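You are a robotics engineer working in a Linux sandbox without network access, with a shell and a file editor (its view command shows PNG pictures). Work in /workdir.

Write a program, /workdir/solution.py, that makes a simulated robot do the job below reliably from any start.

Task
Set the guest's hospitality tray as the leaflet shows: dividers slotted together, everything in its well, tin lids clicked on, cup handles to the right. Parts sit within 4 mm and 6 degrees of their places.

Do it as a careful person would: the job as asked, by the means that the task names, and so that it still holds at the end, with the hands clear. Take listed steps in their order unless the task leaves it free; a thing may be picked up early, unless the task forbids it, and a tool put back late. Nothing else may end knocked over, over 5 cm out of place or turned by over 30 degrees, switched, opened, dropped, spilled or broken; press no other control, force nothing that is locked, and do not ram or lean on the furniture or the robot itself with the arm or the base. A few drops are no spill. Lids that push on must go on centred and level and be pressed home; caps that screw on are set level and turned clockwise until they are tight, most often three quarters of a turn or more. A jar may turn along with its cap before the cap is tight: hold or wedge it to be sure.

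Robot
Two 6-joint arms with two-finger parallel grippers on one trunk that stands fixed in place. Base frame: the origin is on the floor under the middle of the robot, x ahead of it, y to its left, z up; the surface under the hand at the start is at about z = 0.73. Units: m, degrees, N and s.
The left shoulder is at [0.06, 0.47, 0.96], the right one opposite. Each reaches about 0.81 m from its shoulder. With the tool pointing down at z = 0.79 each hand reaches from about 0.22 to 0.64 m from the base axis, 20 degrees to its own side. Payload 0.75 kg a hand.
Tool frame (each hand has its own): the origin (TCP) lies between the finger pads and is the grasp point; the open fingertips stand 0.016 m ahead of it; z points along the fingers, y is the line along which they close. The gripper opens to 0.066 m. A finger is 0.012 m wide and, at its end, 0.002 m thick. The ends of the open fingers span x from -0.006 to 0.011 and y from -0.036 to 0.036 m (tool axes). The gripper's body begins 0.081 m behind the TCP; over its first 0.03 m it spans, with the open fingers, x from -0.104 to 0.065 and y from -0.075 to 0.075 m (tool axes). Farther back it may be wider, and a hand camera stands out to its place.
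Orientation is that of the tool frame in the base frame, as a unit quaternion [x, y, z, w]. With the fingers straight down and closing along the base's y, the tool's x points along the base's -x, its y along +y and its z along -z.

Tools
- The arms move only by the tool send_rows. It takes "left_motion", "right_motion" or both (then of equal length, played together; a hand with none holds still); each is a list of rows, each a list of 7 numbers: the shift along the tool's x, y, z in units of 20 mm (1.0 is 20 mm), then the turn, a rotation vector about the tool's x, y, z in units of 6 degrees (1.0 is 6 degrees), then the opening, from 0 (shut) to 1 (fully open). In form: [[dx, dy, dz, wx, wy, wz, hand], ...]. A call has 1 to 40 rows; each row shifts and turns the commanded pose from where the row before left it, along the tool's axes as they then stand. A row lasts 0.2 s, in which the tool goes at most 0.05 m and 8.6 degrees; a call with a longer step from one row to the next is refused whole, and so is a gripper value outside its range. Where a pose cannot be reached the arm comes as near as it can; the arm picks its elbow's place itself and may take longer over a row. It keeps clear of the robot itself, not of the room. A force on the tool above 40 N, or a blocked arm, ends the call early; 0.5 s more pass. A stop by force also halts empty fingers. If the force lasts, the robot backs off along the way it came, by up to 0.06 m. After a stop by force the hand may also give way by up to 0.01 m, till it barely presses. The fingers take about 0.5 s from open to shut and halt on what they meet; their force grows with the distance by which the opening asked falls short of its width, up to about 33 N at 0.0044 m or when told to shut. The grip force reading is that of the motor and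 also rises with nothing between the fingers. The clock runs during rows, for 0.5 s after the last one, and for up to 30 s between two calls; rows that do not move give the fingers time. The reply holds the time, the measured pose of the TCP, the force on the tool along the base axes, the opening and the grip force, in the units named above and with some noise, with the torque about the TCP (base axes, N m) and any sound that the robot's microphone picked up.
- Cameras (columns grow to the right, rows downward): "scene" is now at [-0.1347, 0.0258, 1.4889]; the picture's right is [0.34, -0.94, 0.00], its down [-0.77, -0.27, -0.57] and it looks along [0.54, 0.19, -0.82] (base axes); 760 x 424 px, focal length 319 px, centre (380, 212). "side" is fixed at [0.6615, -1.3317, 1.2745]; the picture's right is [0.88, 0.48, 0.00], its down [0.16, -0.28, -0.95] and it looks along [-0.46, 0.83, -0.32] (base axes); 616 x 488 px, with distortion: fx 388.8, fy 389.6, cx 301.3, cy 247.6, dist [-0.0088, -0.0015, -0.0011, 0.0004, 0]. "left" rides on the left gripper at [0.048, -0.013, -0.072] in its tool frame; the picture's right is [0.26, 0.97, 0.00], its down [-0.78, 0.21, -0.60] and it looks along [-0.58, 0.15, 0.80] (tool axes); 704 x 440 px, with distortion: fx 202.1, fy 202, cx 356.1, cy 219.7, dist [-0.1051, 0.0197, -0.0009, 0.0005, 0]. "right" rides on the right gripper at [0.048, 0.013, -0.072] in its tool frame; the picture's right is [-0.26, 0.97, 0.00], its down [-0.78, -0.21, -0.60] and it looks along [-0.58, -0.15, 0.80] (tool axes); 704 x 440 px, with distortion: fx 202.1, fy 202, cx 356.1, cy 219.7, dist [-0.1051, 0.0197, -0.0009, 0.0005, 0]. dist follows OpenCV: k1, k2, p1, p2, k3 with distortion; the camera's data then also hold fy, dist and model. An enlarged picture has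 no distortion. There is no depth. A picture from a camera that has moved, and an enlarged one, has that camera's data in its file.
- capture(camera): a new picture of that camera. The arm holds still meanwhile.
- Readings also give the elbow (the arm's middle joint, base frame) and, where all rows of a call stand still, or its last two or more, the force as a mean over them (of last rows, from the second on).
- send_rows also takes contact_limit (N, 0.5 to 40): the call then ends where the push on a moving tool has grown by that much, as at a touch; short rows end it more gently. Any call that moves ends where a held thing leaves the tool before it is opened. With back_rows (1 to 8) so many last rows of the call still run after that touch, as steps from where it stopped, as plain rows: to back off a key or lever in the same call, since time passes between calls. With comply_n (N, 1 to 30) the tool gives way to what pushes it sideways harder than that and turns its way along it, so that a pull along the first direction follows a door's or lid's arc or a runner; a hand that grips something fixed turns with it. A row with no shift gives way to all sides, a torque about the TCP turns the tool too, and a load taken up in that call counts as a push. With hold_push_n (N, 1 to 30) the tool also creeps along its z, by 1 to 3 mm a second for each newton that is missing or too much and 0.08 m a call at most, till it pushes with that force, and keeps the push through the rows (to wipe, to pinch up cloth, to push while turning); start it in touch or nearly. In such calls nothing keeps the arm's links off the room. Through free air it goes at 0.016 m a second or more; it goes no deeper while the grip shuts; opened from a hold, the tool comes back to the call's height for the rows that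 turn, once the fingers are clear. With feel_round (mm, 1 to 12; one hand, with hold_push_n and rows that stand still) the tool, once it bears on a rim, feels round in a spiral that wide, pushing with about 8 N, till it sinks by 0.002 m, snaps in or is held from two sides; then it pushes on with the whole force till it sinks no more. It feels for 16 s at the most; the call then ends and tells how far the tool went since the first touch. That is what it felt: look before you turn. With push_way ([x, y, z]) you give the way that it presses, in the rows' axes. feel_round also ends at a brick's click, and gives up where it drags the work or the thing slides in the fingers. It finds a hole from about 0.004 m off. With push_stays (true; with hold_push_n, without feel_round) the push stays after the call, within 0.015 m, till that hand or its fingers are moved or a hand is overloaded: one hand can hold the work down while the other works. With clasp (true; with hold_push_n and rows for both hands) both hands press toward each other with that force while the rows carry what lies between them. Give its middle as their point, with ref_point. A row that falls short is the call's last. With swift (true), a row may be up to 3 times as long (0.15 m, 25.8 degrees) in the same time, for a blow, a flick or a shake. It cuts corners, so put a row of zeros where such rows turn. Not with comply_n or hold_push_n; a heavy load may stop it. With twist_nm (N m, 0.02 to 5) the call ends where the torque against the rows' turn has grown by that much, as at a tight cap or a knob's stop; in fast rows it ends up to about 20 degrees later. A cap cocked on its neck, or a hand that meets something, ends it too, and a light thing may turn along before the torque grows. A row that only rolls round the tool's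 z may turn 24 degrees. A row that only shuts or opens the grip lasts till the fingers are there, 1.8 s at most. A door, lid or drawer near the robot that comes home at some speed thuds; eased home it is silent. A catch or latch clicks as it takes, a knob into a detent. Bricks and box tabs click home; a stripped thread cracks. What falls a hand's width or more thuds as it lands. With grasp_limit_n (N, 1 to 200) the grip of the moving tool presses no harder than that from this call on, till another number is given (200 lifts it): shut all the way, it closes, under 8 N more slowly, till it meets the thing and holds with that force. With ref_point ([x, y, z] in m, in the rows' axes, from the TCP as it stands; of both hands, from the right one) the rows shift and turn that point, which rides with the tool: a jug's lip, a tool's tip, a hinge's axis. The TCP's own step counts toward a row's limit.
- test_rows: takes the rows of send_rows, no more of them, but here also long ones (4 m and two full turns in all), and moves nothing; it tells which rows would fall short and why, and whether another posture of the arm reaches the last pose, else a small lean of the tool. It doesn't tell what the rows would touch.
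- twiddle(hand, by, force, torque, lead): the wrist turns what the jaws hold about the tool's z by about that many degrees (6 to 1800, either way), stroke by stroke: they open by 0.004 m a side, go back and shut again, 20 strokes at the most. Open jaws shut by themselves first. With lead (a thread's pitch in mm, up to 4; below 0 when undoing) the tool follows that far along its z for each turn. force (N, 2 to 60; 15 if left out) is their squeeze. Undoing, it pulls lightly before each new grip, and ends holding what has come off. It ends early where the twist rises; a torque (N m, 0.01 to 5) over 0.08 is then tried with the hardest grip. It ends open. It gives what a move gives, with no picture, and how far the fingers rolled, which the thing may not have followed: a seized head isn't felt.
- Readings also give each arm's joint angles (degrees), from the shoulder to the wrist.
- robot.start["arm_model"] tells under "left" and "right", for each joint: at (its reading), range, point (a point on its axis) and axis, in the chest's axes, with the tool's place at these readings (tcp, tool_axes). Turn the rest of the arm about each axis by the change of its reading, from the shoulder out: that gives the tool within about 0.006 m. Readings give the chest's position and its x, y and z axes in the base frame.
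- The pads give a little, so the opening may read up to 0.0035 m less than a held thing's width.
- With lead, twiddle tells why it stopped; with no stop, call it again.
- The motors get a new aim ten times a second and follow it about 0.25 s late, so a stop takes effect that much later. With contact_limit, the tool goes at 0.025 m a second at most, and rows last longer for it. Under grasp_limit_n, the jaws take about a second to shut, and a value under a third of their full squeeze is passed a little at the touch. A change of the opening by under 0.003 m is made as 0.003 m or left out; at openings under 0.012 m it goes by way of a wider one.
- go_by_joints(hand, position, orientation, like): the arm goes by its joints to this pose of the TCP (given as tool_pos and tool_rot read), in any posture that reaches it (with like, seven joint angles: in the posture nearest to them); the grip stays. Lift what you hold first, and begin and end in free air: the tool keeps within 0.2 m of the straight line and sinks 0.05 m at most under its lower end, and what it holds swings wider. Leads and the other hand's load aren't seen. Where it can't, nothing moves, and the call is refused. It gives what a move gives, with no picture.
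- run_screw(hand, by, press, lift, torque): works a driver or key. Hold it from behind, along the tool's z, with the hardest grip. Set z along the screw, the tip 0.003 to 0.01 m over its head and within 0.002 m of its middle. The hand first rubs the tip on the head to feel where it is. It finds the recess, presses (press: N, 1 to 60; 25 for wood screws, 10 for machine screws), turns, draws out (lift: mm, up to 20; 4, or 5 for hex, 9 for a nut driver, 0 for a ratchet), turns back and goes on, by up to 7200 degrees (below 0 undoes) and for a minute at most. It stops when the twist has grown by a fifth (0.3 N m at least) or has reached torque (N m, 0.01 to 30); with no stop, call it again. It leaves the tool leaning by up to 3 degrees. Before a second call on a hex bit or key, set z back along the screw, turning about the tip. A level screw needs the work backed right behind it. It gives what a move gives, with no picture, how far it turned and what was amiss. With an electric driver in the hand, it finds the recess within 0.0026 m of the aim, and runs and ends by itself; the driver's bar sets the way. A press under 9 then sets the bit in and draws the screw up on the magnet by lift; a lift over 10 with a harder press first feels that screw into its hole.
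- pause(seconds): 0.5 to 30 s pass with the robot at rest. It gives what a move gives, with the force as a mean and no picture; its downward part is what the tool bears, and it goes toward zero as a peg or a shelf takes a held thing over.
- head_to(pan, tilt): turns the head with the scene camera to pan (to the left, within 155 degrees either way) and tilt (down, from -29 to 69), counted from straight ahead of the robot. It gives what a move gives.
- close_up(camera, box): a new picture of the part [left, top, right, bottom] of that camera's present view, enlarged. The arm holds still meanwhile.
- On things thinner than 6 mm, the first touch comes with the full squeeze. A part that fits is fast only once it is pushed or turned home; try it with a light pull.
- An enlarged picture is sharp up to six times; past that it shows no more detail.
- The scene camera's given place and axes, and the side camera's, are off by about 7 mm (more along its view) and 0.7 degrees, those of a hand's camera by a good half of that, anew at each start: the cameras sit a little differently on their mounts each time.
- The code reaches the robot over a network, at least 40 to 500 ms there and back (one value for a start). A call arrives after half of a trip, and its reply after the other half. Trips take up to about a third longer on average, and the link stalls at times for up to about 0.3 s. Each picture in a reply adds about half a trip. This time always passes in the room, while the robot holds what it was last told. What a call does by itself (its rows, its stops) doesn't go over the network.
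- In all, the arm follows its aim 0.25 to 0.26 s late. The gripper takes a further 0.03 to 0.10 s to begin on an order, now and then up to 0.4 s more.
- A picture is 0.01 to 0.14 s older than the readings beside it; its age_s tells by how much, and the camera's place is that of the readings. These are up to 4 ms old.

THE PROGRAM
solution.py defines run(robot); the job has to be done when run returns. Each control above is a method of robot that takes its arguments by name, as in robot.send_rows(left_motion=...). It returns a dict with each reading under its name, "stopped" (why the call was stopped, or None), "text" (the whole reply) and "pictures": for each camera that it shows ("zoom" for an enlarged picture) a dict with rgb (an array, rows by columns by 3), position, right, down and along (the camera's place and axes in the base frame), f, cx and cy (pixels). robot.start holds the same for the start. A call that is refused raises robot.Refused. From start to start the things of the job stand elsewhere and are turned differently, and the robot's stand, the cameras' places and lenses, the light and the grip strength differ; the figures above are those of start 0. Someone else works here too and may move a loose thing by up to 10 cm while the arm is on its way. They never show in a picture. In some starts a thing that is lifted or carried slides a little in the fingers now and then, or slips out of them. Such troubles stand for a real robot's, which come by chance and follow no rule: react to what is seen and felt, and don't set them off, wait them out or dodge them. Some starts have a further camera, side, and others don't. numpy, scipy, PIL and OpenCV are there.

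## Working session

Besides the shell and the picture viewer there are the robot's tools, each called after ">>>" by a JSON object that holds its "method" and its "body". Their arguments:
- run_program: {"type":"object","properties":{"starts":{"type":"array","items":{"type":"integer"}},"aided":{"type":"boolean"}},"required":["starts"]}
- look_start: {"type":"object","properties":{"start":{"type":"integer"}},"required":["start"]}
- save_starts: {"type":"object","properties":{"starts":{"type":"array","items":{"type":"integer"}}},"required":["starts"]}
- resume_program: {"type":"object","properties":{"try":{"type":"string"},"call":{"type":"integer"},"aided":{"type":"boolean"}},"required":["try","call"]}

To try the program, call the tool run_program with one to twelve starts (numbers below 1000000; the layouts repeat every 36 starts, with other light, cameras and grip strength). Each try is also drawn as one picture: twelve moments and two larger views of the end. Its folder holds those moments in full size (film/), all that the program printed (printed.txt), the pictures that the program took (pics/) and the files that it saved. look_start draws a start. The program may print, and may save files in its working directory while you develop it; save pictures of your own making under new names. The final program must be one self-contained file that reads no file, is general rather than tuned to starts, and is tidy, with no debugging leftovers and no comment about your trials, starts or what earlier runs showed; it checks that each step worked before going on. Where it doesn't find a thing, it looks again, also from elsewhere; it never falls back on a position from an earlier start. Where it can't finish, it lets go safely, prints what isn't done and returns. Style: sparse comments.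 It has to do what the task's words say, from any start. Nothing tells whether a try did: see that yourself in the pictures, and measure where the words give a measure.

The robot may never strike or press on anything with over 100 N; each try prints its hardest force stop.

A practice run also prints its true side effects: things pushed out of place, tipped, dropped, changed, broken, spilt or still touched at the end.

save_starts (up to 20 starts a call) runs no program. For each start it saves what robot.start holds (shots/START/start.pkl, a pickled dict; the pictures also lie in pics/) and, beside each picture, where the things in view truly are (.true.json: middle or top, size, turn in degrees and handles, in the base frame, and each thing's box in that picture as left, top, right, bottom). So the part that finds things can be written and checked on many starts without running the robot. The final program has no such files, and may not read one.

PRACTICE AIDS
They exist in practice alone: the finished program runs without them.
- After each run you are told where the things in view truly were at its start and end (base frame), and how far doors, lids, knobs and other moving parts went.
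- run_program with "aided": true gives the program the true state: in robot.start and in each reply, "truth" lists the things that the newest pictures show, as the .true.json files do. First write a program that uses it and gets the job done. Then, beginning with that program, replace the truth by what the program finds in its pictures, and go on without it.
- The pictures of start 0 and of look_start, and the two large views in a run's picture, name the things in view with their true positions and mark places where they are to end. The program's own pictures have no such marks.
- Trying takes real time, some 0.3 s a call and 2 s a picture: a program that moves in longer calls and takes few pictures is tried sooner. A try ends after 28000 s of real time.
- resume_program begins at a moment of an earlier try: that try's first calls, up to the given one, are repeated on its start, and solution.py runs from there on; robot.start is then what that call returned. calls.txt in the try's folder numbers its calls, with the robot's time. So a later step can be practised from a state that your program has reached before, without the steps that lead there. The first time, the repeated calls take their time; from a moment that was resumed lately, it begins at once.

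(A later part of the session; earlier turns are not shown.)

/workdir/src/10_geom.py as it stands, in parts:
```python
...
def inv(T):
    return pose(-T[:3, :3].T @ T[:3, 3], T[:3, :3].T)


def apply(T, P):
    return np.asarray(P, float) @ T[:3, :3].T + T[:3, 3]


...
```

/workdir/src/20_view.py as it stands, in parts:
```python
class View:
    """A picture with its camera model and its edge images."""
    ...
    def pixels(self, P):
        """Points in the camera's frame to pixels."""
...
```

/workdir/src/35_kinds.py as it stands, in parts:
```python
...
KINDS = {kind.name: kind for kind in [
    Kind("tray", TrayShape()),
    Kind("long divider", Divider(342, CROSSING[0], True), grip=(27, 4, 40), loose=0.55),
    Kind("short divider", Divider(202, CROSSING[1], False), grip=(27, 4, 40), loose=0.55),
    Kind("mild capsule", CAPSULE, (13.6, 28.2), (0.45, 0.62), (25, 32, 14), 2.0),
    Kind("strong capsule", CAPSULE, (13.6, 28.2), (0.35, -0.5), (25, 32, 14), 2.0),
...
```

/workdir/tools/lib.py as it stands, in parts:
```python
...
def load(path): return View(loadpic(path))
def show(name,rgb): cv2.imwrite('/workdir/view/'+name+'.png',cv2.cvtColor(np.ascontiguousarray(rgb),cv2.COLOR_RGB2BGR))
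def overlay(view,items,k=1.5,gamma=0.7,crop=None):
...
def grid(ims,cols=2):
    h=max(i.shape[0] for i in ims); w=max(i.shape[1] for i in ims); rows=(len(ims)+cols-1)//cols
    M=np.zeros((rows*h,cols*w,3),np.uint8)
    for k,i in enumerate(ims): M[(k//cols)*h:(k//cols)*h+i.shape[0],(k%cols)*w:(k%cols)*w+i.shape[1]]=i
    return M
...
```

```bash
cd /workdir; cat src/70_world.py src/80_job.py
```

```text
class Slot:
    """A place in the tray, or on the part in another slot. `depth` is how far its part goes down once it enters."""

    def __init__(self, name, x, y, z, depth, yaw=0.0, base=None):
        self.kind, self.seat, self.depth = KINDS[name], flat(x * MM, y * MM, z * MM, yaw), depth * MM
        self.base, self.thing, self.checked = base, None, False


def leaflet_order():
    slots = [Slot("long divider", 0, CROSSING[1], FLOOR, POSTS - FLOOR), Slot("short divider", CROSSING[0], 0, FLOOR, 34, 90 * DEG)]
    for name in ("strong capsule", "mild capsule"):
        slots += [Slot(name, x, y, FOAM, BLOCK[1][2] - FOAM) for x, y, _ in WELLS[name]]

    def wells(*names):
        return [Slot(name, x, y, FLOOR, FOAM - FLOOR) for name in names for x, y, _ in WELLS[name]]

    def on(base, name, z, depth):
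        return Slot(name, *base.seat[:2, 3] / MM, FLOOR + z, depth, base=base)

    green, red, bowl = jars = wells("green tin", "red tin", "sugar bowl")
    lids = [on(green, "green lid", 49.7, 10), on(red, "red lid", 49.7, 10), on(bowl, "sugar lid", 39.2, 6.3)]
    saucers = wells("saucer")
    return slots + wells("milk") + jars + lids + saucers + [on(saucer, "cup", 7.2, 4) for saucer in saucers] + wells("bottle")[::-1]


def turned(cov, R):
    return block_diag(R, R) @ cov @ block_diag(R, R).T


class World:
    """What is known of the things, and the looking that keeps it true."""

    ON_TABLE = spread(np.array([1.5, 1.5, 0.7]), np.array([0.3, 0.3, 1]))

    def __init__(self, link):
        self.link, self.slots = link, leaflet_order()
        self.things, self.fixtures, self.tray, self.head = [], {}, None, None

    def obstacles(self, *without):
        held = [arm.held for arm in self.link.arms]
        return Obstacles([t for t in self.things if t not in without and t not in held], self.fixtures.values())

    def goal(self, slot):
        T = self.tray.T @ slot.seat
        if slot.base:
            T[:2, 3] = apply(slot.base.thing.T, slot.seat[:3, 3] - slot.base.seat[:3, 3])[:2]
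        return T

    def follow_tray(self):
        for thing in self.things:
            if thing.seat is not None:
                thing.T = self.tray.T @ thing.seat

    def sights(self, thing, views, C, cov):
        margin = min(0.05, 0.004 + 3 * np.sqrt(np.diag(cov)[:3].max()) + 2 * thing.shape.size * np.sqrt(np.diag(cov)[3:5].max()))
        others = in_front(self.things, thing, C[:3, 3])
        return [masked(view, C, thing.shape, thing.T, others, margin) for view in views]

    def observe(self, arm, thing, views, least=0.5):
        """Fits a standing thing in a hand's pictures; what differs from the forecast corrects both the thing and the arm."""
        H = -carry(thing.T[:3, 3] - arm.pose[:3, 3]) @ arm.sensitivity()
        S = H @ arm.P @ H.T + thing.cov
        fit = locate(thing.shape, thing.T, S, self.sights(thing, views, arm.pose @ arm.mount, S))
        if not fit.good(least):
            return False
        seen, share = gap(fit.T, thing.T), thing.cov @ np.linalg.inv(S)
        arm.learn(H, S, fit, seen)
        thing.T = nudge(thing.T, share @ seen)
        thing.cov = thing.cov - share @ (S - fit.cov) @ share.T + spread(np.array([0.1, 0.1, 0.05]), np.array([0.01, 0.01, 0.02]))
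        if thing.seat is not None:
            thing.seat = inv(self.tray.T) @ thing.T
        self.follow_tray()
        if arm.held:
            arm.held.T = arm.pose @ arm.hold
        return True

    def observe_widely(self, arm, thing, views, least=0.5):
        if self.observe(arm, thing, views, least):
            return True
        cov, thing.cov = thing.cov, thing.cov + spread(np.array([6, 6, 0.5]), np.array([0.3, 0.3, 2]))
        if self.observe(arm, thing, views, least + 0.1):
            return True
        thing.cov = cov
        return False

    def observe_hold(self, arm, views):
        """Measures how the held thing sits in the fingers, where it may have slid or pivoted."""
        thing, T = arm.held, arm.pose
        thing.T = T @ arm.hold
        about_pads = carry(arm.hold[:3, 3] - PAD)
        for shift, turn, least in (((0.5, 0.15, 0.5), (0.3, 1, 0.2), 0.62), ((4, 0.6, 4), (2, 10, 2), 0.5)):
            cov = turned(arm.hold_cov + about_pads @ spread(np.array(shift), np.array(turn)) @ about_pads.T, T[:3, :3])
            fit = locate(thing.shape, thing.T, cov, self.sights(thing, views, T @ arm.mount, cov))
            if fit.good(least):
                thing.T, arm.hold, arm.hold_cov = fit.T, inv(T) @ fit.T, turned(fit.cov, T[:3, :3].T)
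                return True
        return False

    def overview(self, points):
        view = self.link.panorama(points)
        view.T = view.told if self.head is None else self.head
        return view

    def survey(self):
        """Finds the tray and the loose things with the head's camera. The arms have to be out of the way."""
        (x0, y0), (x1, y1) = AREA
        view = self.overview(np.array([(x, y, z) for y in (y0, y1) for x, z in ((x0 + 0.03, TABLE), (x1, TABLE + 0.15))]))
        fit = find_tray(view, self.things)
        if fit is None or not fit.good(0.5, 300):
            raise Trouble("the tray is not to be seen")
        if self.head is None:
            # The tray lies level on the table, which tells how the camera truly sits.
            level = pose(view.T[:3, 3], flat(0, 0, 0, yaw_of(fit.T))[:3, :3] @ fit.T[:3, :3].T) @ pose(-view.T[:3, 3])
            level = raised(level, TABLE - (level @ fit.T)[2, 3])
            self.head = view.T = level @ view.T
            fit.T = level @ fit.T
            self.tray = Thing(KINDS["tray"], fit.T, None)
        self.tray.T, self.tray.cov = flat(*fit.T[:2, 3], TABLE, yaw_of(fit.T)), spread(np.array([0.4, 0.4, 0.1]), np.array([0.03, 0.03, 0.08]))
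        before, held = self.things, [arm.held for arm in self.link.arms]
        self.things = [self.tray] + [t for t in before if t.seat is not None or t in held]
        self.follow_tray()
        if "leaflet" not in self.fixtures:
            T = find_leaflet(view)
            if T is not None:
                T = flat(*T[:2, 3], TABLE, yaw_of(T)) @ pose(R=rot((0, 24 * DEG, 0)))
                self.fixtures["leaflet"] = T, np.array([0, -Sheet.half, 0]), np.array([0.12, Sheet.half, Sheet.height])
        self.things += find_round(view, [kind for kind in self.missing() if kind.ring], self.things)
        for kind in self.missing():
            divider = kind.name in HOLDERS and find_divider(kind, view, self.things)
            if divider:
                self.things.append(divider)
                x, y, z = np.array(HOLDERS[kind.name]) * MM
                self.fixtures.setdefault(kind.name, (divider.T, np.array([-x / 2, -y / 2, -0.004]), np.array([x / 2, y / 2, z - 0.003])))
        return view

    def missing(self):
        kinds = [slot.kind for slot in self.slots]
        for thing in self.things:
            if thing.kind in kinds:
                kinds.remove(thing.kind)
        return kinds


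class Job:
    def __init__(self, robot):
        self.link = Link(robot)
        self.world = World(self.link)
        self.grasps = {kind: Grasps(kind) for kind in KINDS.values() if kind.name != "tray"}
        self.parked, self.acquainted = set(), set()

    # Getting about

    def travel(self, arm, T):
        if arm.adrift:
            arm.take_bearings()
        load = apply(arm.hold, arm.held.shape.skin) if arm.held else None
        self.parked.discard(arm)
        arm.run(route(arm, T, self.world.obstacles(), load))

    def park(self, arm):
        if arm not in self.parked:
            side = np.sign(arm.chain.base[1])
            self.travel(arm, pose(arm.chain.base + (0.2, 0.23 * side, 0.07), hand_down(0.5 * side)))
            self.parked.add(arm)

    def ready(self, arm):
        """Gives the room to one arm. On its first turn it learns its errors by looking at the tray from several sides."""
        for other in self.link.arms:
            if other is not arm:
                self.park(other)
        if arm not in self.acquainted:
            tray = self.world.tray
            inward = unit((tray.T[:3, 3] - arm.chain.base) * (1, 1, 0))
            way = np.arctan2(inward[1], inward[0])
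            for turn, back, height, lean in ((0, 0.2, 0.22, 0), (55, 0.14, 0.2, 15), (-55, 0.14, 0.13, 0)):
                yaw = way + turn * DEG
                T = pose(tray.T[:3, 3] - back * np.array([np.cos(yaw), np.sin(yaw), 0]) + UP * height, hand_down(yaw, lean * DEG))
                T = self.hover(arm, arm.truly(arm.within_reach(T[None])[0]), 0, 0.03)
                self.travel(arm, T)
                if self.world.observe(arm, tray, [arm.picture()], 0.55):
                    self.acquainted.add(arm)
            if arm not in self.acquainted:
                raise Trouble(f"the {arm.name} camera does not show the tray")

    def hover(self, arm, T, least, margin=9 * MM):
        """The lowest pose above T at which the hand and its load keep well off everything."""
        q = arm.within_reach(lifted([T] * 40, least + np.arange(40) * 5 * MM))
        load = apply(arm.hold, arm.held.shape.skin) if arm.held else None
        clear = self.world.obstacles().clearance(arm, q, max(arm.width, arm.opening * SPAN), load)
        return arm.truly(q[np.minimum(clear, margin).argmax()])

    def rise(self, arm, dz, step=0.01):
        n = int(dz / step) + 1
        arm.run(arm.within_reach(lifted([arm.pose] * n, np.arange(1, n + 1) * dz / n)), learn=False)

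    # Choosing

    @staticmethod
    def openings(kind):
        """How wide the fingers are before they take a thing and after they let it go."""
        return min(SPAN, kind.grip_width + (0.009 if kind.name == "saucer" else 0.013)), min(SPAN, kind.grip_width + 0.006)

    def pick_costs(self, arm, thing, T):
        grasps = self.grasps[thing.kind]
        poses = T @ turns(thing.kind)[None] @ grasps.take[:, None]
        return grasps.cost[:, None] + rate(arm, poses, self.world.obstacles(thing), self.openings(thing.kind)[0], 0.03)

    def put_costs(self, arm, thing, keeps, slot):
        poses = self.world.goal(slot) @ turns(thing.kind)[None] @ keeps[:, None]
        cost = rate(arm, poses, self.world.obstacles(thing), self.openings(thing.kind)[1], slot.depth + 0.012)
        if slot.kind.shape is LID:
            cost += 10 * np.exp((arm.joints(poses)[..., 1] - arm.chain.high[1] + 5 * DEG).clip(max=0.2) / (1.5 * DEG))
        return cost

    def choose(self, thing, T, slot, arms):
        """The best way for one of these arms to take a thing at T to a slot: cost, arm, and the grasp as taken and held."""
        grasps, best = self.grasps[thing.kind], (np.inf,)
        for arm in arms:
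            picks = self.pick_costs(arm, thing, T)
            rows = np.flatnonzero(np.isfinite(picks).any(1))
            if len(rows):
                costs = picks[rows].min(1) + self.put_costs(arm, thing, grasps.keep[rows], slot).min(1)
                row = rows[costs.argmin()]
                turn = turns(thing.kind)[picks[row].argmin()]
                if costs.min() < best[0]:
                    best = costs.min(), arm, turn @ grasps.take[row], turn @ grasps.keep[row]
        return best

    def stopovers(self, thing, slot):
        """Where a thing can be set down in order to be taken again in another way."""
        if isinstance(thing.shape, Divider):
            stop = copy.copy(slot)
            stop.seat = slot.seat @ flat(0, 0, 0, np.pi)
            return [stop] if thing.shape.slot_up else []
        world, radius = self.world, thing.shape.radius
        stops = [Slot(thing.kind.name, x, y, FLOOR, FOAM - FLOOR) for x, y, r in WELLS["saucer"] + WELLS["bottle"][1:] if r * MM > thing.shape.profile[0, 0] * MM]
        grid = np.array([(x, y, TABLE) for x in np.arange(0.28, 0.62, 0.03) for y in np.arange(-0.3, 0.31, 0.03)])
        obstacles = world.obstacles(thing)
        obstacles.boxes = obstacles.boxes[1:]
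        free = grid[obstacles.distance(grid + UP * 0.005) > radius + 0.02]
        far = np.max([np.linalg.norm((free - arm.chain.base)[:, :2], axis=1) for arm in self.link.arms], 0)
        stops += [Slot(thing.kind.name, *apply(inv(world.tray.T), p) / MM, 2) for p in free[np.argsort(far)[:6]]]
        return [stop for stop in stops if all(t is thing or t is world.tray or not overlap(Thing(thing.kind, world.goal(stop), None), t) for t in world.things)]

    # Handling

    def look(self, arm, *things, close=None):
        """Looks with the hand's camera at these standing things and at what it holds. Tells which of them it saw."""
        views = [arm.picture()]
        if close is not None:
            views.append(arm.enlarged(views[0], apply(inv(arm.pose), close)))
        if arm.held and not self.world.observe_hold(arm, views[::-1]):
            raise Trouble(f"the {arm.held.kind.name} is not to be seen in the fingers")
        return [self.world.observe_widely(arm, thing, views if thing is self.world.tray else views[::-1]) for thing in things]

    def holding(self, arm):
        return arm.held and -0.006 < arm.width - arm.held.kind.grip_width < 0.005 and arm.width > 0.0004

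    def pick(self, arm, thing, take, keep):
        kind = thing.kind
        self.ready(arm)
        arm.opening = self.openings(kind)[0] / SPAN
        tips = apply(take, [(x * MM, y * arm.opening * SPAN / 2, 0.0167) for x in (-2, 8) for y in (-1, 1)])[:, 2].min()
        depth = thing.shape.height - tips
        self.travel(arm, self.hover(arm, thing.T @ take, depth + 0.02))
        for height in (depth + 0.004, 0):
            if not self.look(arm, thing)[0]:
                raise Trouble(f"the {kind.name} is not where it was")
            arm.straight(raised(thing.T @ take, height), 0.008)
        arm.settle(thing.T @ take, pose(PAD), (1, 0.6, 0.7, 1.5, 2, 1.5), 3)
        arm.grip(0, kind.grip_force)
        about_pads = carry(inv(keep)[:3, 3] - PAD)
        arm.held, arm.hold, thing.seat = thing, inv(keep), None
        arm.hold_cov = about_pads @ spread(np.array([1.2, 0.5, 1.2]), np.array([1, 1.5, 1])) @ about_pads.T
        thing.shape = kind.shape
        if self.holding(arm):
            self.rise(arm, 0.025, 0.006)
        if not self.holding(arm):
            raise Trouble(f"the fingers did not get the {kind.name}")
        self.look(arm)

    def put(self, arm, slot):
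        world, thing, kind = self.world, arm.held, slot.kind
        self.ready(arm)
        costs = self.put_costs(arm, thing, inv(arm.hold)[None], slot)[0]
        if not np.isfinite(costs.min()):
            raise Trouble(f"the {kind.name} cannot be put down as it is held")
        turn = turns(kind)[costs.argmin()]
        marks = [world.tray] + ([slot.base.thing] if slot.base else [])

        def aim(height):
            return raised(world.goal(slot) @ turn @ inv(arm.hold), height)

        def look(close):
            if not all(self.look(arm, *marks, close=apply(arm.pose @ arm.hold, thing.shape.skin) if close else None)):
                raise Trouble(f"the place of the {kind.name} is not where it was")

        self.travel(arm, self.hover(arm, aim(0), slot.depth + 0.012))
        look(False)
        loose = kind.loose / MM
        allowed = (0.5, 0.25, 1, 1, 0.3, 0.08) if isinstance(thing.shape, Divider) else (0.3 * loose, 0.3 * loose, 1, 1, 1, 2)
        for attempt in range(6):
            arm.straight(aim(slot.depth + 0.003), 0.006)
            look(True)
            arm.settle(aim(slot.depth + 0.0015), arm.hold, allowed)
            arm.straight(aim(-0.001), 0.003, learn=False)
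            look(True)
            miss = gap(thing.T, world.goal(slot) @ turn)
            if miss[2] < 0.002:
                break
        else:
            raise Trouble(f"the {kind.name} does not go in")
        self.release(arm, slot)

    def release(self, arm, slot):
        world, thing = self.world, arm.held
        arm.relax()
        arm.grip(self.openings(thing.kind)[1])
        arm.held, thing.seat = None, inv(world.tray.T) @ thing.T
        thing.cov = spread(np.array([0.8, 0.8, 1]), np.array([1, 1, 0.5]))
        world.tray.cov = world.tray.cov + spread(np.array([0.4, 0.4, 0]), np.array([0, 0, 0.1]))
        self.rise(arm, 0.035, 0.007)
        self.look(arm, world.tray, thing)
        slot.thing = thing

    def fill(self, slot):
        world, arms = self.world, self.link.arms
        things = [t for t in world.things if t.kind is slot.kind and all(s.thing is not t for s in world.slots)]
        if not things:
            raise Trouble(f"no {slot.kind.name} is to be seen")
        way, thing = min(((self.choose(t, t.T, slot, arms), t) for t in things), key=lambda c: c[0][0])
        if way[0] > 14:
            for stop in self.stopovers(thing, slot):
                first, second = self.choose(thing, thing.T, stop, arms), self.choose(thing, world.goal(stop), slot, arms)
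                if first[0] + second[0] + 4 < way[0]:
                    way, target = (first[0] + second[0] + 4, *first[1:]), stop
        if not np.isfinite(way[0]):
            raise Trouble(f"the {slot.kind.name} is out of reach")
        self.pick(way[1], thing, *way[2:])
        self.put(way[1], locals().get("target", slot))

    def begin(self):
        for arm in self.link.arms:
            arm.take_bearings()
            self.rise(arm, max(0.01, 1.03 - arm.pose[2, 3]), 0.03)
            self.park(arm)
        self.link.call("head_to", pan=0, tilt=52)
        self.world.survey()
```

```bash
cd /workdir; cat dev/common.py dev/some.py tools/some.sh tools/build.sh tools/fits.py tools/lib.py; ls exp runs shots | head -120
```

```text
import pickle, time, traceback, os
np.set_printoptions(precision=2, suppress=True, linewidth=200)
LOG = open('out.txt', 'w')
def P(*a): print(*a, file=LOG, flush=True)
def mmdeg(d): return np.r_[d[:3] / MM, d[3:] / DEG].round(2)
CALLS = [0]
_call = Link.call
def call(self, name, **kw):
    r = _call(self, name, **kw); CALLS[0] += 1
    if r.get('stopped') or any(w in r['text'].lower() for w in ('click', 'thud', 'sound', 'crack')): P('   !!', CALLS[0], name, r.get('stopped'), [l for l in r['text'].split('\n') if any(w in l.lower() for w in ('click', 'thud', 'sound', 'crack'))])
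    return r
Link.call = call
_locate = locate
NAME = {id(k.shape): k.name.split()[-1] for k in KINDS.values()}
NFIT = [0]
def locate(shape, prior, cov, sights, keep=3):
    f = _locate(shape, prior, cov, sights, keep)
    NFIT[0] += 1
    if CALLS[0] > QUIET[0]:
        P('     fit%d c%d %-8s m%.2f n%d rms%.2f d' % (NFIT[0], CALLS[0], NAME.get(id(shape), type(shape).__name__), f.match, f.count, f.rms), mmdeg(gap(f.T, prior)), 'sd', mmdeg(np.sqrt(np.diag(f.cov)))[:3])
        if SAVE[0]:
            ims = []
            for view, C, mask in sights:
                k = min(3, 700 / max(view.w, view.h))
                im = (255 * (view.rgb / 255.) ** 0.7)
                if mask is not None: im[mask > 0] = im[mask > 0] * 0.7 + (0, 0, 60)
                im = cv2.resize(im.astype(np.uint8), None, fx=k, fy=k, interpolation=cv2.INTER_CUBIC)
                uv, n, J = sample(shape, f.T, view, C, mask, step_for(shape, f.T, view, C, 3))
                if len(uv):
                    o, w = view.edges(uv, n, 2)
                    for p, a, b in zip(uv, o, w):
                        cv2.circle(im, tuple(np.rint(((p + 0.5) * k - 0.5) * 16).astype(int)), 12, (0, 255, 0) if b > 0 and abs(a) < 1 else (255, 0, 0), -1, cv2.LINE_AA, 4)
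                ims.append(im)
            h = max(i.shape[0] for i in ims)
            cv2.imwrite('fit%d.jpg' % NFIT[0], np.hstack([np.pad(i, ((0, h - i.shape[0]), (0, 4), (0, 0))) for i in ims])[..., ::-1])
    return f
QUIET, SAVE = [10 ** 9], [1]
def traced(cls, name, after):
    f = getattr(cls, name)
    def g(self, *a, **k):
        r = f(self, *a, **k); after(self, r, *a, **k); return r
    setattr(cls, name, g)
def _st(arm, r, T, *a, **k): P('    straight c%d err' % CALLS[0], mmdeg(gap(arm.pose @ (arm.hold if arm.held else np.eye(4)), T @ (arm.hold if arm.held else np.eye(4)))), 'F', arm.force, 'w %.1f' % (arm.width / MM))
traced(Arm, 'straight', _st)
traced(Arm, 'settle', lambda arm, r, T, point, *a, **k: P('    settle c%d err' % CALLS[0], mmdeg(gap(arm.pose @ point, T @ point))))
traced(Arm, 'grip', lambda arm, r, *a: P('    grip c%d w %.1f f %.1f' % (CALLS[0], arm.width / MM, arm.link.state[arm.name + '_grip_force'])))
traced(Job, 'travel', lambda job, r, arm, T: P('   travel c%d' % CALLS[0], arm.name, T[:3, 3] * 1000, 'err', mmdeg(gap(arm.pose, T))))
traced(Job, 'release', lambda job, r, arm, slot: P('  PLACED', slot.kind.name, mmdeg(gap(slot.thing.seat, slot.seat)), 'tilt %.1f' % (tilt_of(slot.thing.seat) / DEG), 't %.0f' % job.link.state['clock']))
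_pick = Job.pick
def pick(job, arm, thing, take, keep):
    T = thing.T @ take
    P('PICK c%d' % CALLS[0], thing.kind.name, arm.name, thing.T[:3, 3] * 1000, 'grasp', take[:3, 3] * 1000, 'lean %.0f' % (tilt_of(T) / DEG), 'q', np.degrees(arm.joints(T)).round())
    _pick(job, arm, thing, take, keep)
    P('  HELD', mmdeg(gap(arm.hold, inv(keep))), 'w %.1f' % (arm.width / MM))
Job.pick = pick
_put = Job.put
def put(job, arm, slot):
    P('PUT c%d' % CALLS[0], slot.kind.name, slot.seat[:3, 3] * 1000); _put(job, arm, slot)
Job.put = put
_pano = Link.panorama
def panorama(self, *a, **k):
    v = _pano(self, *a, **k)
    pickle.dump(dict(rgb=v.rgb, f=v.f[0], cx=v.c[0] + .5, cy=v.c[1] + .5, position=v.told[:3, 3], right=v.told[:3, 0], down=v.told[:3, 1], along=v.told[:3, 2]), open('pano.pkl' if not os.path.exists('pano.pkl') else 'pano%d.pkl' % CALLS[0], 'wb'))
    return v
Link.panorama = panorama
RUNS = []
_run = Arm.run
def run_(arm, path, learn=True, **o):
    q0 = arm.q.copy(); trim = arm.trim.copy()
    try:
        return _run(arm, path, learn, **o)
    finally:
        RUNS.append(dict(c=CALLS[0], arm=arm.name, q0=q0, path=np.array(path), q=arm.q.copy(), aim=arm.chain.solve(arm.aim), learn=learn, trim=trim, held=arm.held and arm.held.kind.name, F=arm.force))
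        pickle.dump(RUNS, open('runs.pkl', 'wb'))
Arm.run = run_
def run(robot):
    job = Job(robot)
    try:
        job.begin(); QUIET[0] = 0
        P([t.kind.name for t in job.world.things], job.world.missing())
        for i in WHICH:
            while job.world.slots[i].thing is None:
                job.fill(job.world.slots[i])
    except Exception:
        P(traceback.format_exc())
#!/bin/bash
cd /workdir; (cat dev/common.py dev/some.py; echo "WHICH=[$1]"; echo "$2") > /tmp/dev.py; tools/build.sh /tmp/dev.py
#!/bin/bash
# build.sh [dev file]: joins src/*.py (and a dev file) into solution.py
cd /workdir; cat src/*.py $1 > solution.py; python -m py_compile solution.py && wc -l solution.py
import sys,cv2,glob,numpy as np
d=sorted(glob.glob('/workdir/runs/*_start%s'%sys.argv[1]))[-1] if sys.argv[1].isdigit() else '/workdir/runs/'+sys.argv[1]
ims=[cv2.imread(f'{d}/fit{n}.jpg') for n in sys.argv[2:]]
rows=[[]]
for i in ims:
    if sum(j.shape[1] for j in rows[-1])+i.shape[1]>1500 and rows[-1]: rows.append([])
    rows[-1].append(i)
R=[np.hstack([np.pad(i,((0,max(j.shape[0] for j in r)-i.shape[0]),(0,0),(0,0))) for i in r]) for r in rows]
w=max(r.shape[1] for r in R)
cv2.imwrite('/workdir/view/a.png',np.vstack([np.pad(r,((0,0),(0,w-r.shape[1]),(0,0))) for r in R]))
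import glob, json, pickle, sys
for f in sorted(glob.glob('/workdir/src/*.py')):
    exec(compile(open(f).read(), f, 'exec'), globals())
np.set_printoptions(precision=4, suppress=True, linewidth=200)
def loadpic(path):
    p=json.load(open(path.replace('.png','.json')))
    p['rgb']=cv2.cvtColor(cv2.imread(path),cv2.COLOR_BGR2RGB)
    return p
def load(path): return View(loadpic(path))
def show(name,rgb): cv2.imwrite('/workdir/view/'+name+'.png',cv2.cvtColor(np.ascontiguousarray(rgb),cv2.COLOR_RGB2BGR))
def overlay(view,items,k=1.5,gamma=0.7,crop=None):
    im=cv2.resize((255*(view.rgb/255.)**gamma).astype(np.uint8),None,fx=k,fy=k,interpolation=cv2.INTER_CUBIC)
    for shape,T,C,mask in items:
        uv,n,J=sample(shape,T,view,C,mask,step_for(shape,T,view,C,3))
        if not len(uv): continue
        o,w=view.edges(uv,n,2)
        for p,a,b in zip(uv,o,w):
            cv2.circle(im,tuple(np.rint(((p+0.5)*k-0.5)*16).astype(int)),10,(0,255,0) if b>0 and abs(a)<1 else (255,0,0),-1,cv2.LINE_AA,4)
    if crop: im=im[int(crop[1]*k):int(crop[3]*k),int(crop[0]*k):int(crop[2]*k)]
    return im
def grid(ims,cols=2):
    h=max(i.shape[0] for i in ims); w=max(i.shape[1] for i in ims); rows=(len(ims)+cols-1)//cols
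    M=np.zeros((rows*h,cols*w,3),np.uint8)
    for k,i in enumerate(ims): M[(k//cols)*h:(k//cols)*h+i.shape[0],(k%cols)*w:(k%cols)*w+i.shape[1]]=i
    return M
def mmdeg(d): return np.r_[d[:3]/MM,d[3:]/DEG].round(2)
def pano(s):
    return View(pickle.load(open(sorted(glob.glob(f'/workdir/runs/*_start{s}/pano.pkl'))[-1],'rb')))
exp:
base.py
col.py
divcal.py
divreach.py
e7.py
e8.py
e9.py
field.pkl
field.py
field2.py
fingcal.py
leads.py
objcal.py
reach.py
shapes0.py
steps.py
steps2.py
stiff.py
t1.py
t2.py
tfind.py
traycal.py

runs:
003_start4
004_start4
005_start4
006_start13
006_start2
006_start9
007_start4
008_start4
009_start4
011_start0
011_start23
011_start3
011_start7
012_start9
013_start13
013_start9

shots:
0
1
10
11
12
13
14
15
16
17
18
19
2
20
21
22
23
24
25
26
27
28
29
3
30
31
32
33
34
35
36
4
41
5
6
7
8
9
```

View /workdir/start0/pics/000_scene.png

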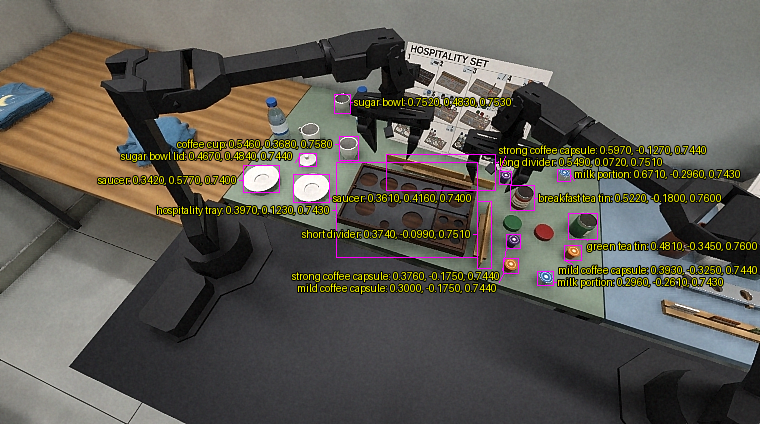

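```bash
cd /workdir; cat dev/views.py; cat exp/objcal.py; ls runs/013_start9; ls view | head -50
```

```text
def run(robot):
    job = Job(robot); out = []
    try:
        job.begin(); w = job.world
        for name in ('mild capsule', 'milk', 'green tin', 'red tin', 'red lid', 'short divider', 'long divider', 'sugar bowl', 'sugar lid', 'saucer', 'cup', 'bottle'):
            t = min((t for t in w.things if t.kind.name == name), key=lambda t: t.T[0, 3])
            arm = job.link.arms[0 if t.T[1, 3] > 0.1 else 1]
            job.ready(arm)
            d = t.T[:3, 3] - arm.chain.base; way = np.arctan2(d[1], d[0])
            for turn, back, lean in ((0, 0.0, 0), (70, 0.03, 25), (-70, 0.02, 10), (150, 0.0, 0)):
                yaw = way + turn * DEG
                T = pose(t.T[:3, 3] - back * np.array([np.cos(yaw), np.sin(yaw), 0]) + UP * (t.shape.height + 0.02), hand_down(yaw, lean * DEG))
                try:
                    job.travel(arm, job.hover(arm, T, 0))
                except Trouble as e:
                    P(e); continue
                v = arm.picture(); z = arm.enlarged(v, apply(inv(arm.pose) @ t.T, t.shape.skin))
                w.observe(arm, t, [z, v], 0.3)
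                z.grad = None; z.maps = {}
                out.append(dict(name=name, view=z.__dict__, C=arm.pose @ arm.mount, T=t.T, others=[(o.kind.name, o.T) for o in w.things if o is not t]))
                for k in range(2):
                    arm.straight(raised(arm.pose, 0.008)); arm.straight(nudge(arm.pose, np.r_[np.random.randn(2) * 0.001, -0.008, 0, 0, 0]), 0.004)
    except Exception:
        P(traceback.format_exc())
    pickle.dump(out, open('views.pkl', 'wb'))
import sys,time; sys.path.insert(0,'tools')
from lib import *
exec(open('exp/shapes0.py').read())
d='runs/005_start4/pics/'
tray=TrayShape(); F=flat(0.418,-0.076,0.73,-89*DEG)
def fingers(v): v.blind[:]=cv2.dilate(cv2.morphologyEx((cv2.GaussianBlur(v.rgb.max(-1),(0,0),1.5)<32).astype(np.uint8),cv2.MORPH_OPEN,np.ones((11,11),np.uint8)),np.ones((9,9),np.uint8))
V={}; corr=None
for f in sorted(glob.glob(d+'*.png')):
    n=int(f.split('/')[-1][:3])
    if n<5 or 52<=n<=61: continue
    v=load(f); V[n]=v
    if n>11: fingers(v)
    if n==5 or 'zoom' not in f:
        A=carry(F[:3,3]-v.T[:3,3]); cov=A@(spread(8,3) if n>12 else spread(7,0.7))@A.T
        fit=locate(tray,F,cov,[(v,v.T,None)])
        ok=fit.good(0.6,150)
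        if ok: corr=F@inv(fit.T); g=gap(corr@v.T,v.T)
        print(n,round(fit.match,2),fit.count,mmdeg(gap(F@inv(fit.T)@v.T,v.T)))
    v.T=nudge(v.T,g); v.sure=ok
O=dict(bottle=[((0.592,0.159),[7,25,24,29]),((0.478,0.375),[6,25,31,36])],lid=[((0.4655,-0.4215),[9,10,77,78,88]),((0.38,-0.3825),[9,71,73,87])],cap=[((0.309,-0.384),[9,70,71,73])],milk=[((0.403,-0.46),[9,72,79,86])],tin=[((0.527,-0.351),[10,77,89]),((0.669,-0.443),[10,85])],bowl=[((0.579,0.259),[7,21,24,33])],slid=[((0.593,0.399),[6,32,37])],saucer=[((0.331,0.235),[8,17,46,50]),((0.339,0.397),[8,17])],cup=[((0.4446,0.1554),[7,21,43,29]),((0.4815,0.241),[7,24,21])])
ims=[]
for name in sys.argv[1:]:
    g,make,fixed=DEF[name]; g0=dict(g); keys=list(g); S=[]
    for (x,y),ns in O[name]:
        for n in ns:
            v=V[n]; T0=flat(x,y,0.73); sh=make(NS(g))
            loose=(name in('bottle','lid'))
            if v.sure: cov=spread(np.array([6,6,1.2]) if loose else np.array([1.5,1.5,1.2]),np.array([.3,.3,0.01]))
            else: cov=spread(6,np.array([1,1,0.01]))
            fit=locate(sh,T0,cov,[(v,v.T,None)])
            S.append([n,v,fit.T,T0,cov])
    for it in range(10):
        H=np.zeros((len(keys)+6*len(S),)*2); b=np.zeros(len(H)); sh=make(NS(g))
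        for i,(n,v,T,T0,cov) in enumerate(S):
            C=v.T; st=step_for(sh,T,v,C,3); tc=inv(C)@T; eye=inv(tc)[:3,3]
            P,t=sh.outline(eye,st); uv=v.pixels(apply(tc,P)); ok=v.clear(uv)&(apply(tc,P)[:,2]>0.01)
            sl=slice(len(keys)+6*i,len(keys)+6*i+6); Pi=np.linalg.inv(cov); H[sl,sl]+=Pi*3; b[sl]-=3*Pi@gap(T,T0)
            uv,nn,J=sample(sh,T,v,C,None,st)
            if not len(uv): continue
            o,w=v.edges(uv,nn,8 if it<3 else 4 if it<6 else 2)
            A=np.zeros((len(uv),len(H))); A[:,sl]=np.einsum('ni,nij->nj',nn,J)
            for j,k in enumerate(keys):
                g[k]+=1e-5; P2,_=make(NS(g)).outline(eye,st); g[k]-=1e-5
                if len(P2)==len(P): A[:,j]=((v.pixels(apply(tc,P2))[ok]-uv)*nn).sum(1)/1e-5
            k=w/(1+(o/(4 if it<3 else 2 if it<6 else 0.7))**2)**2
            H+=A.T@(A*k[:,None]); b+=A.T@(k*o)
        for j,k in enumerate(keys):
            p=30 if k in fixed else 0.3
            H[j,j]+=p; b[j]+=p*(g0[k]-g[k])
        dd=np.linalg.solve(H,b)
        for j,k in enumerate(keys): g[k]+=dd[j]
        for i,s in enumerate(S): s[2]=nudge(s[2],dd[len(keys)+6*i:len(keys)+6*i+6])
    print(name,{k:round(float(v),2) for k,v in g.items()}); sh=make(NS(g))
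    for i,(n,v,T,T0,cov) in enumerate(S):
        fit=refine(sh,T,T0,cov,[(v,v.T,None)],(2,)); print('  ',n,v.sure,round(fit.match,2),fit.count,round(fit.rms,2),mmdeg(gap(fit.T,T0))[:5])
        if i in(1,2):
            uv=v.project(apply(T,sh.skin)); lo=np.maximum(uv.min(0)-10,0); hi=uv.max(0)+10; k=min(330/(hi-lo).max(),3)
            ims.append(overlay(v,[(sh,T,v.T,None)],k,crop=[*lo,*hi])[::-1,::-1] if n>11 else overlay(v,[(sh,T,v.T,None)],k,crop=[*lo,*hi]))
show('a',grid([i for i in ims if i.size],5))
calls.txt
film
film.png
out.txt
pano.pkl
pics
printed.txt
runs.pkl
solution.py
views.pkl
a.png
b.png
c.png
```

```bash
cd /workdir; cat > tools/views.py <<'E'
import sys; sys.path.insert(0,'tools')
from lib import *
def views(s):
    out=pickle.load(open(f'/workdir/runs/013_start{s}/views.pkl','rb'))
    for o in out:
        v=View.__new__(View); v.__dict__.update(o['view']); o['v']=v
    return out
def crop(o,k=None,size=370,ov=False,shape=None,T=None):
    v=o['v']; sh=shape or KINDS[o['name']].shape; T=o['T'] if T is None else T
    uv=v.pixels(apply(inv(o['C'])@T,sh.skin)); lo=np.maximum(uv.min(0)-15,0); hi=np.minimum(uv.max(0)+15,(v.w,v.h))
    k=size/(hi-lo).max()
    return overlay(v,[(sh,T,o['C'],None)] if ov else [],k,crop=[*lo,*hi])
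if __name__=='__main__':
    ims=[]
    for name in sys.argv[1].split(','):
        for s in (9,13):
            ims+=[crop(o,ov=len(sys.argv)>2) for o in views(s) if o['name']==name]
    show('a',grid([i for i in ims if i.size],4))
E
python tools/views.py "red tin,red lid"
```

```text
(no output)
```

View /workdir/view/a.png

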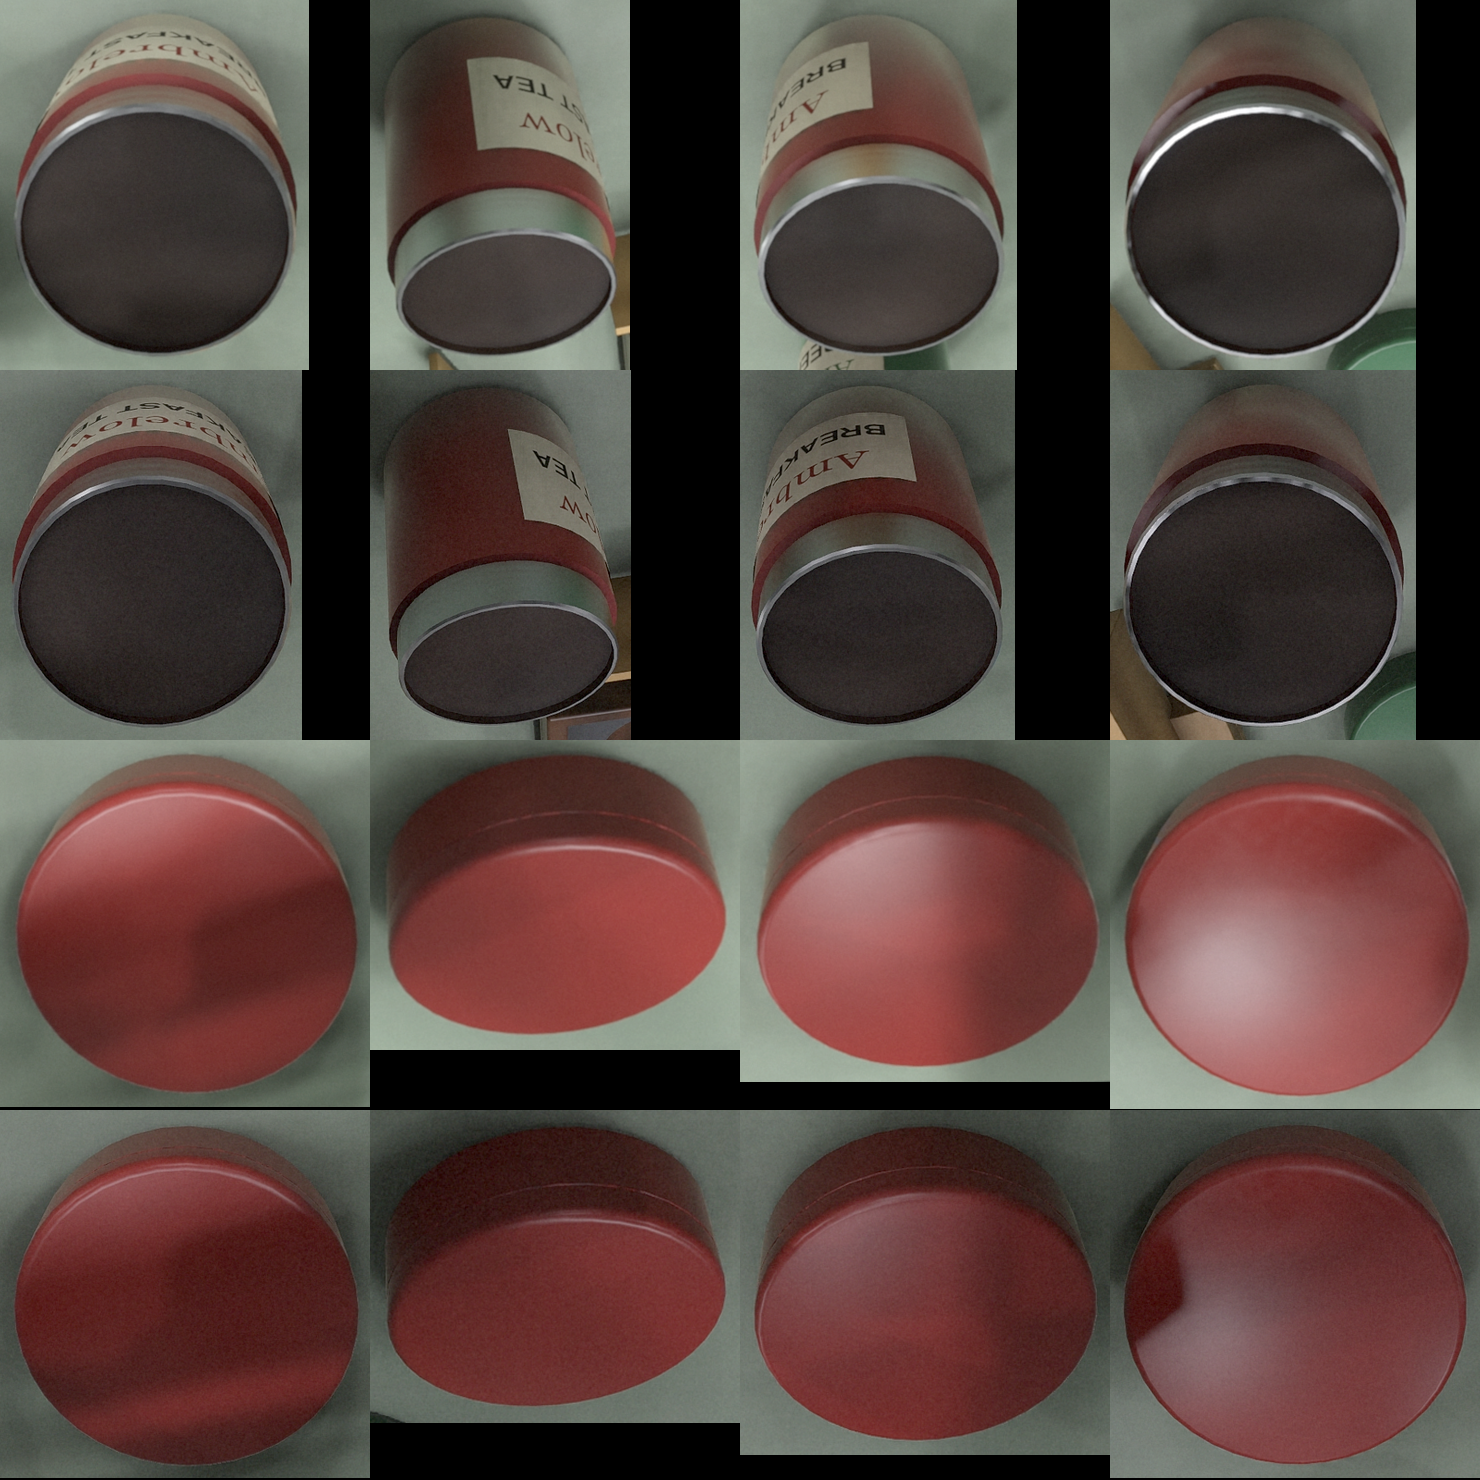

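```bash
cd /workdir; python tools/views.py "mild capsule,milk" 1; cp view/a.png view/b.png; python tools/views.py "sugar bowl,sugar lid" 1
```

```text
(no output)
```

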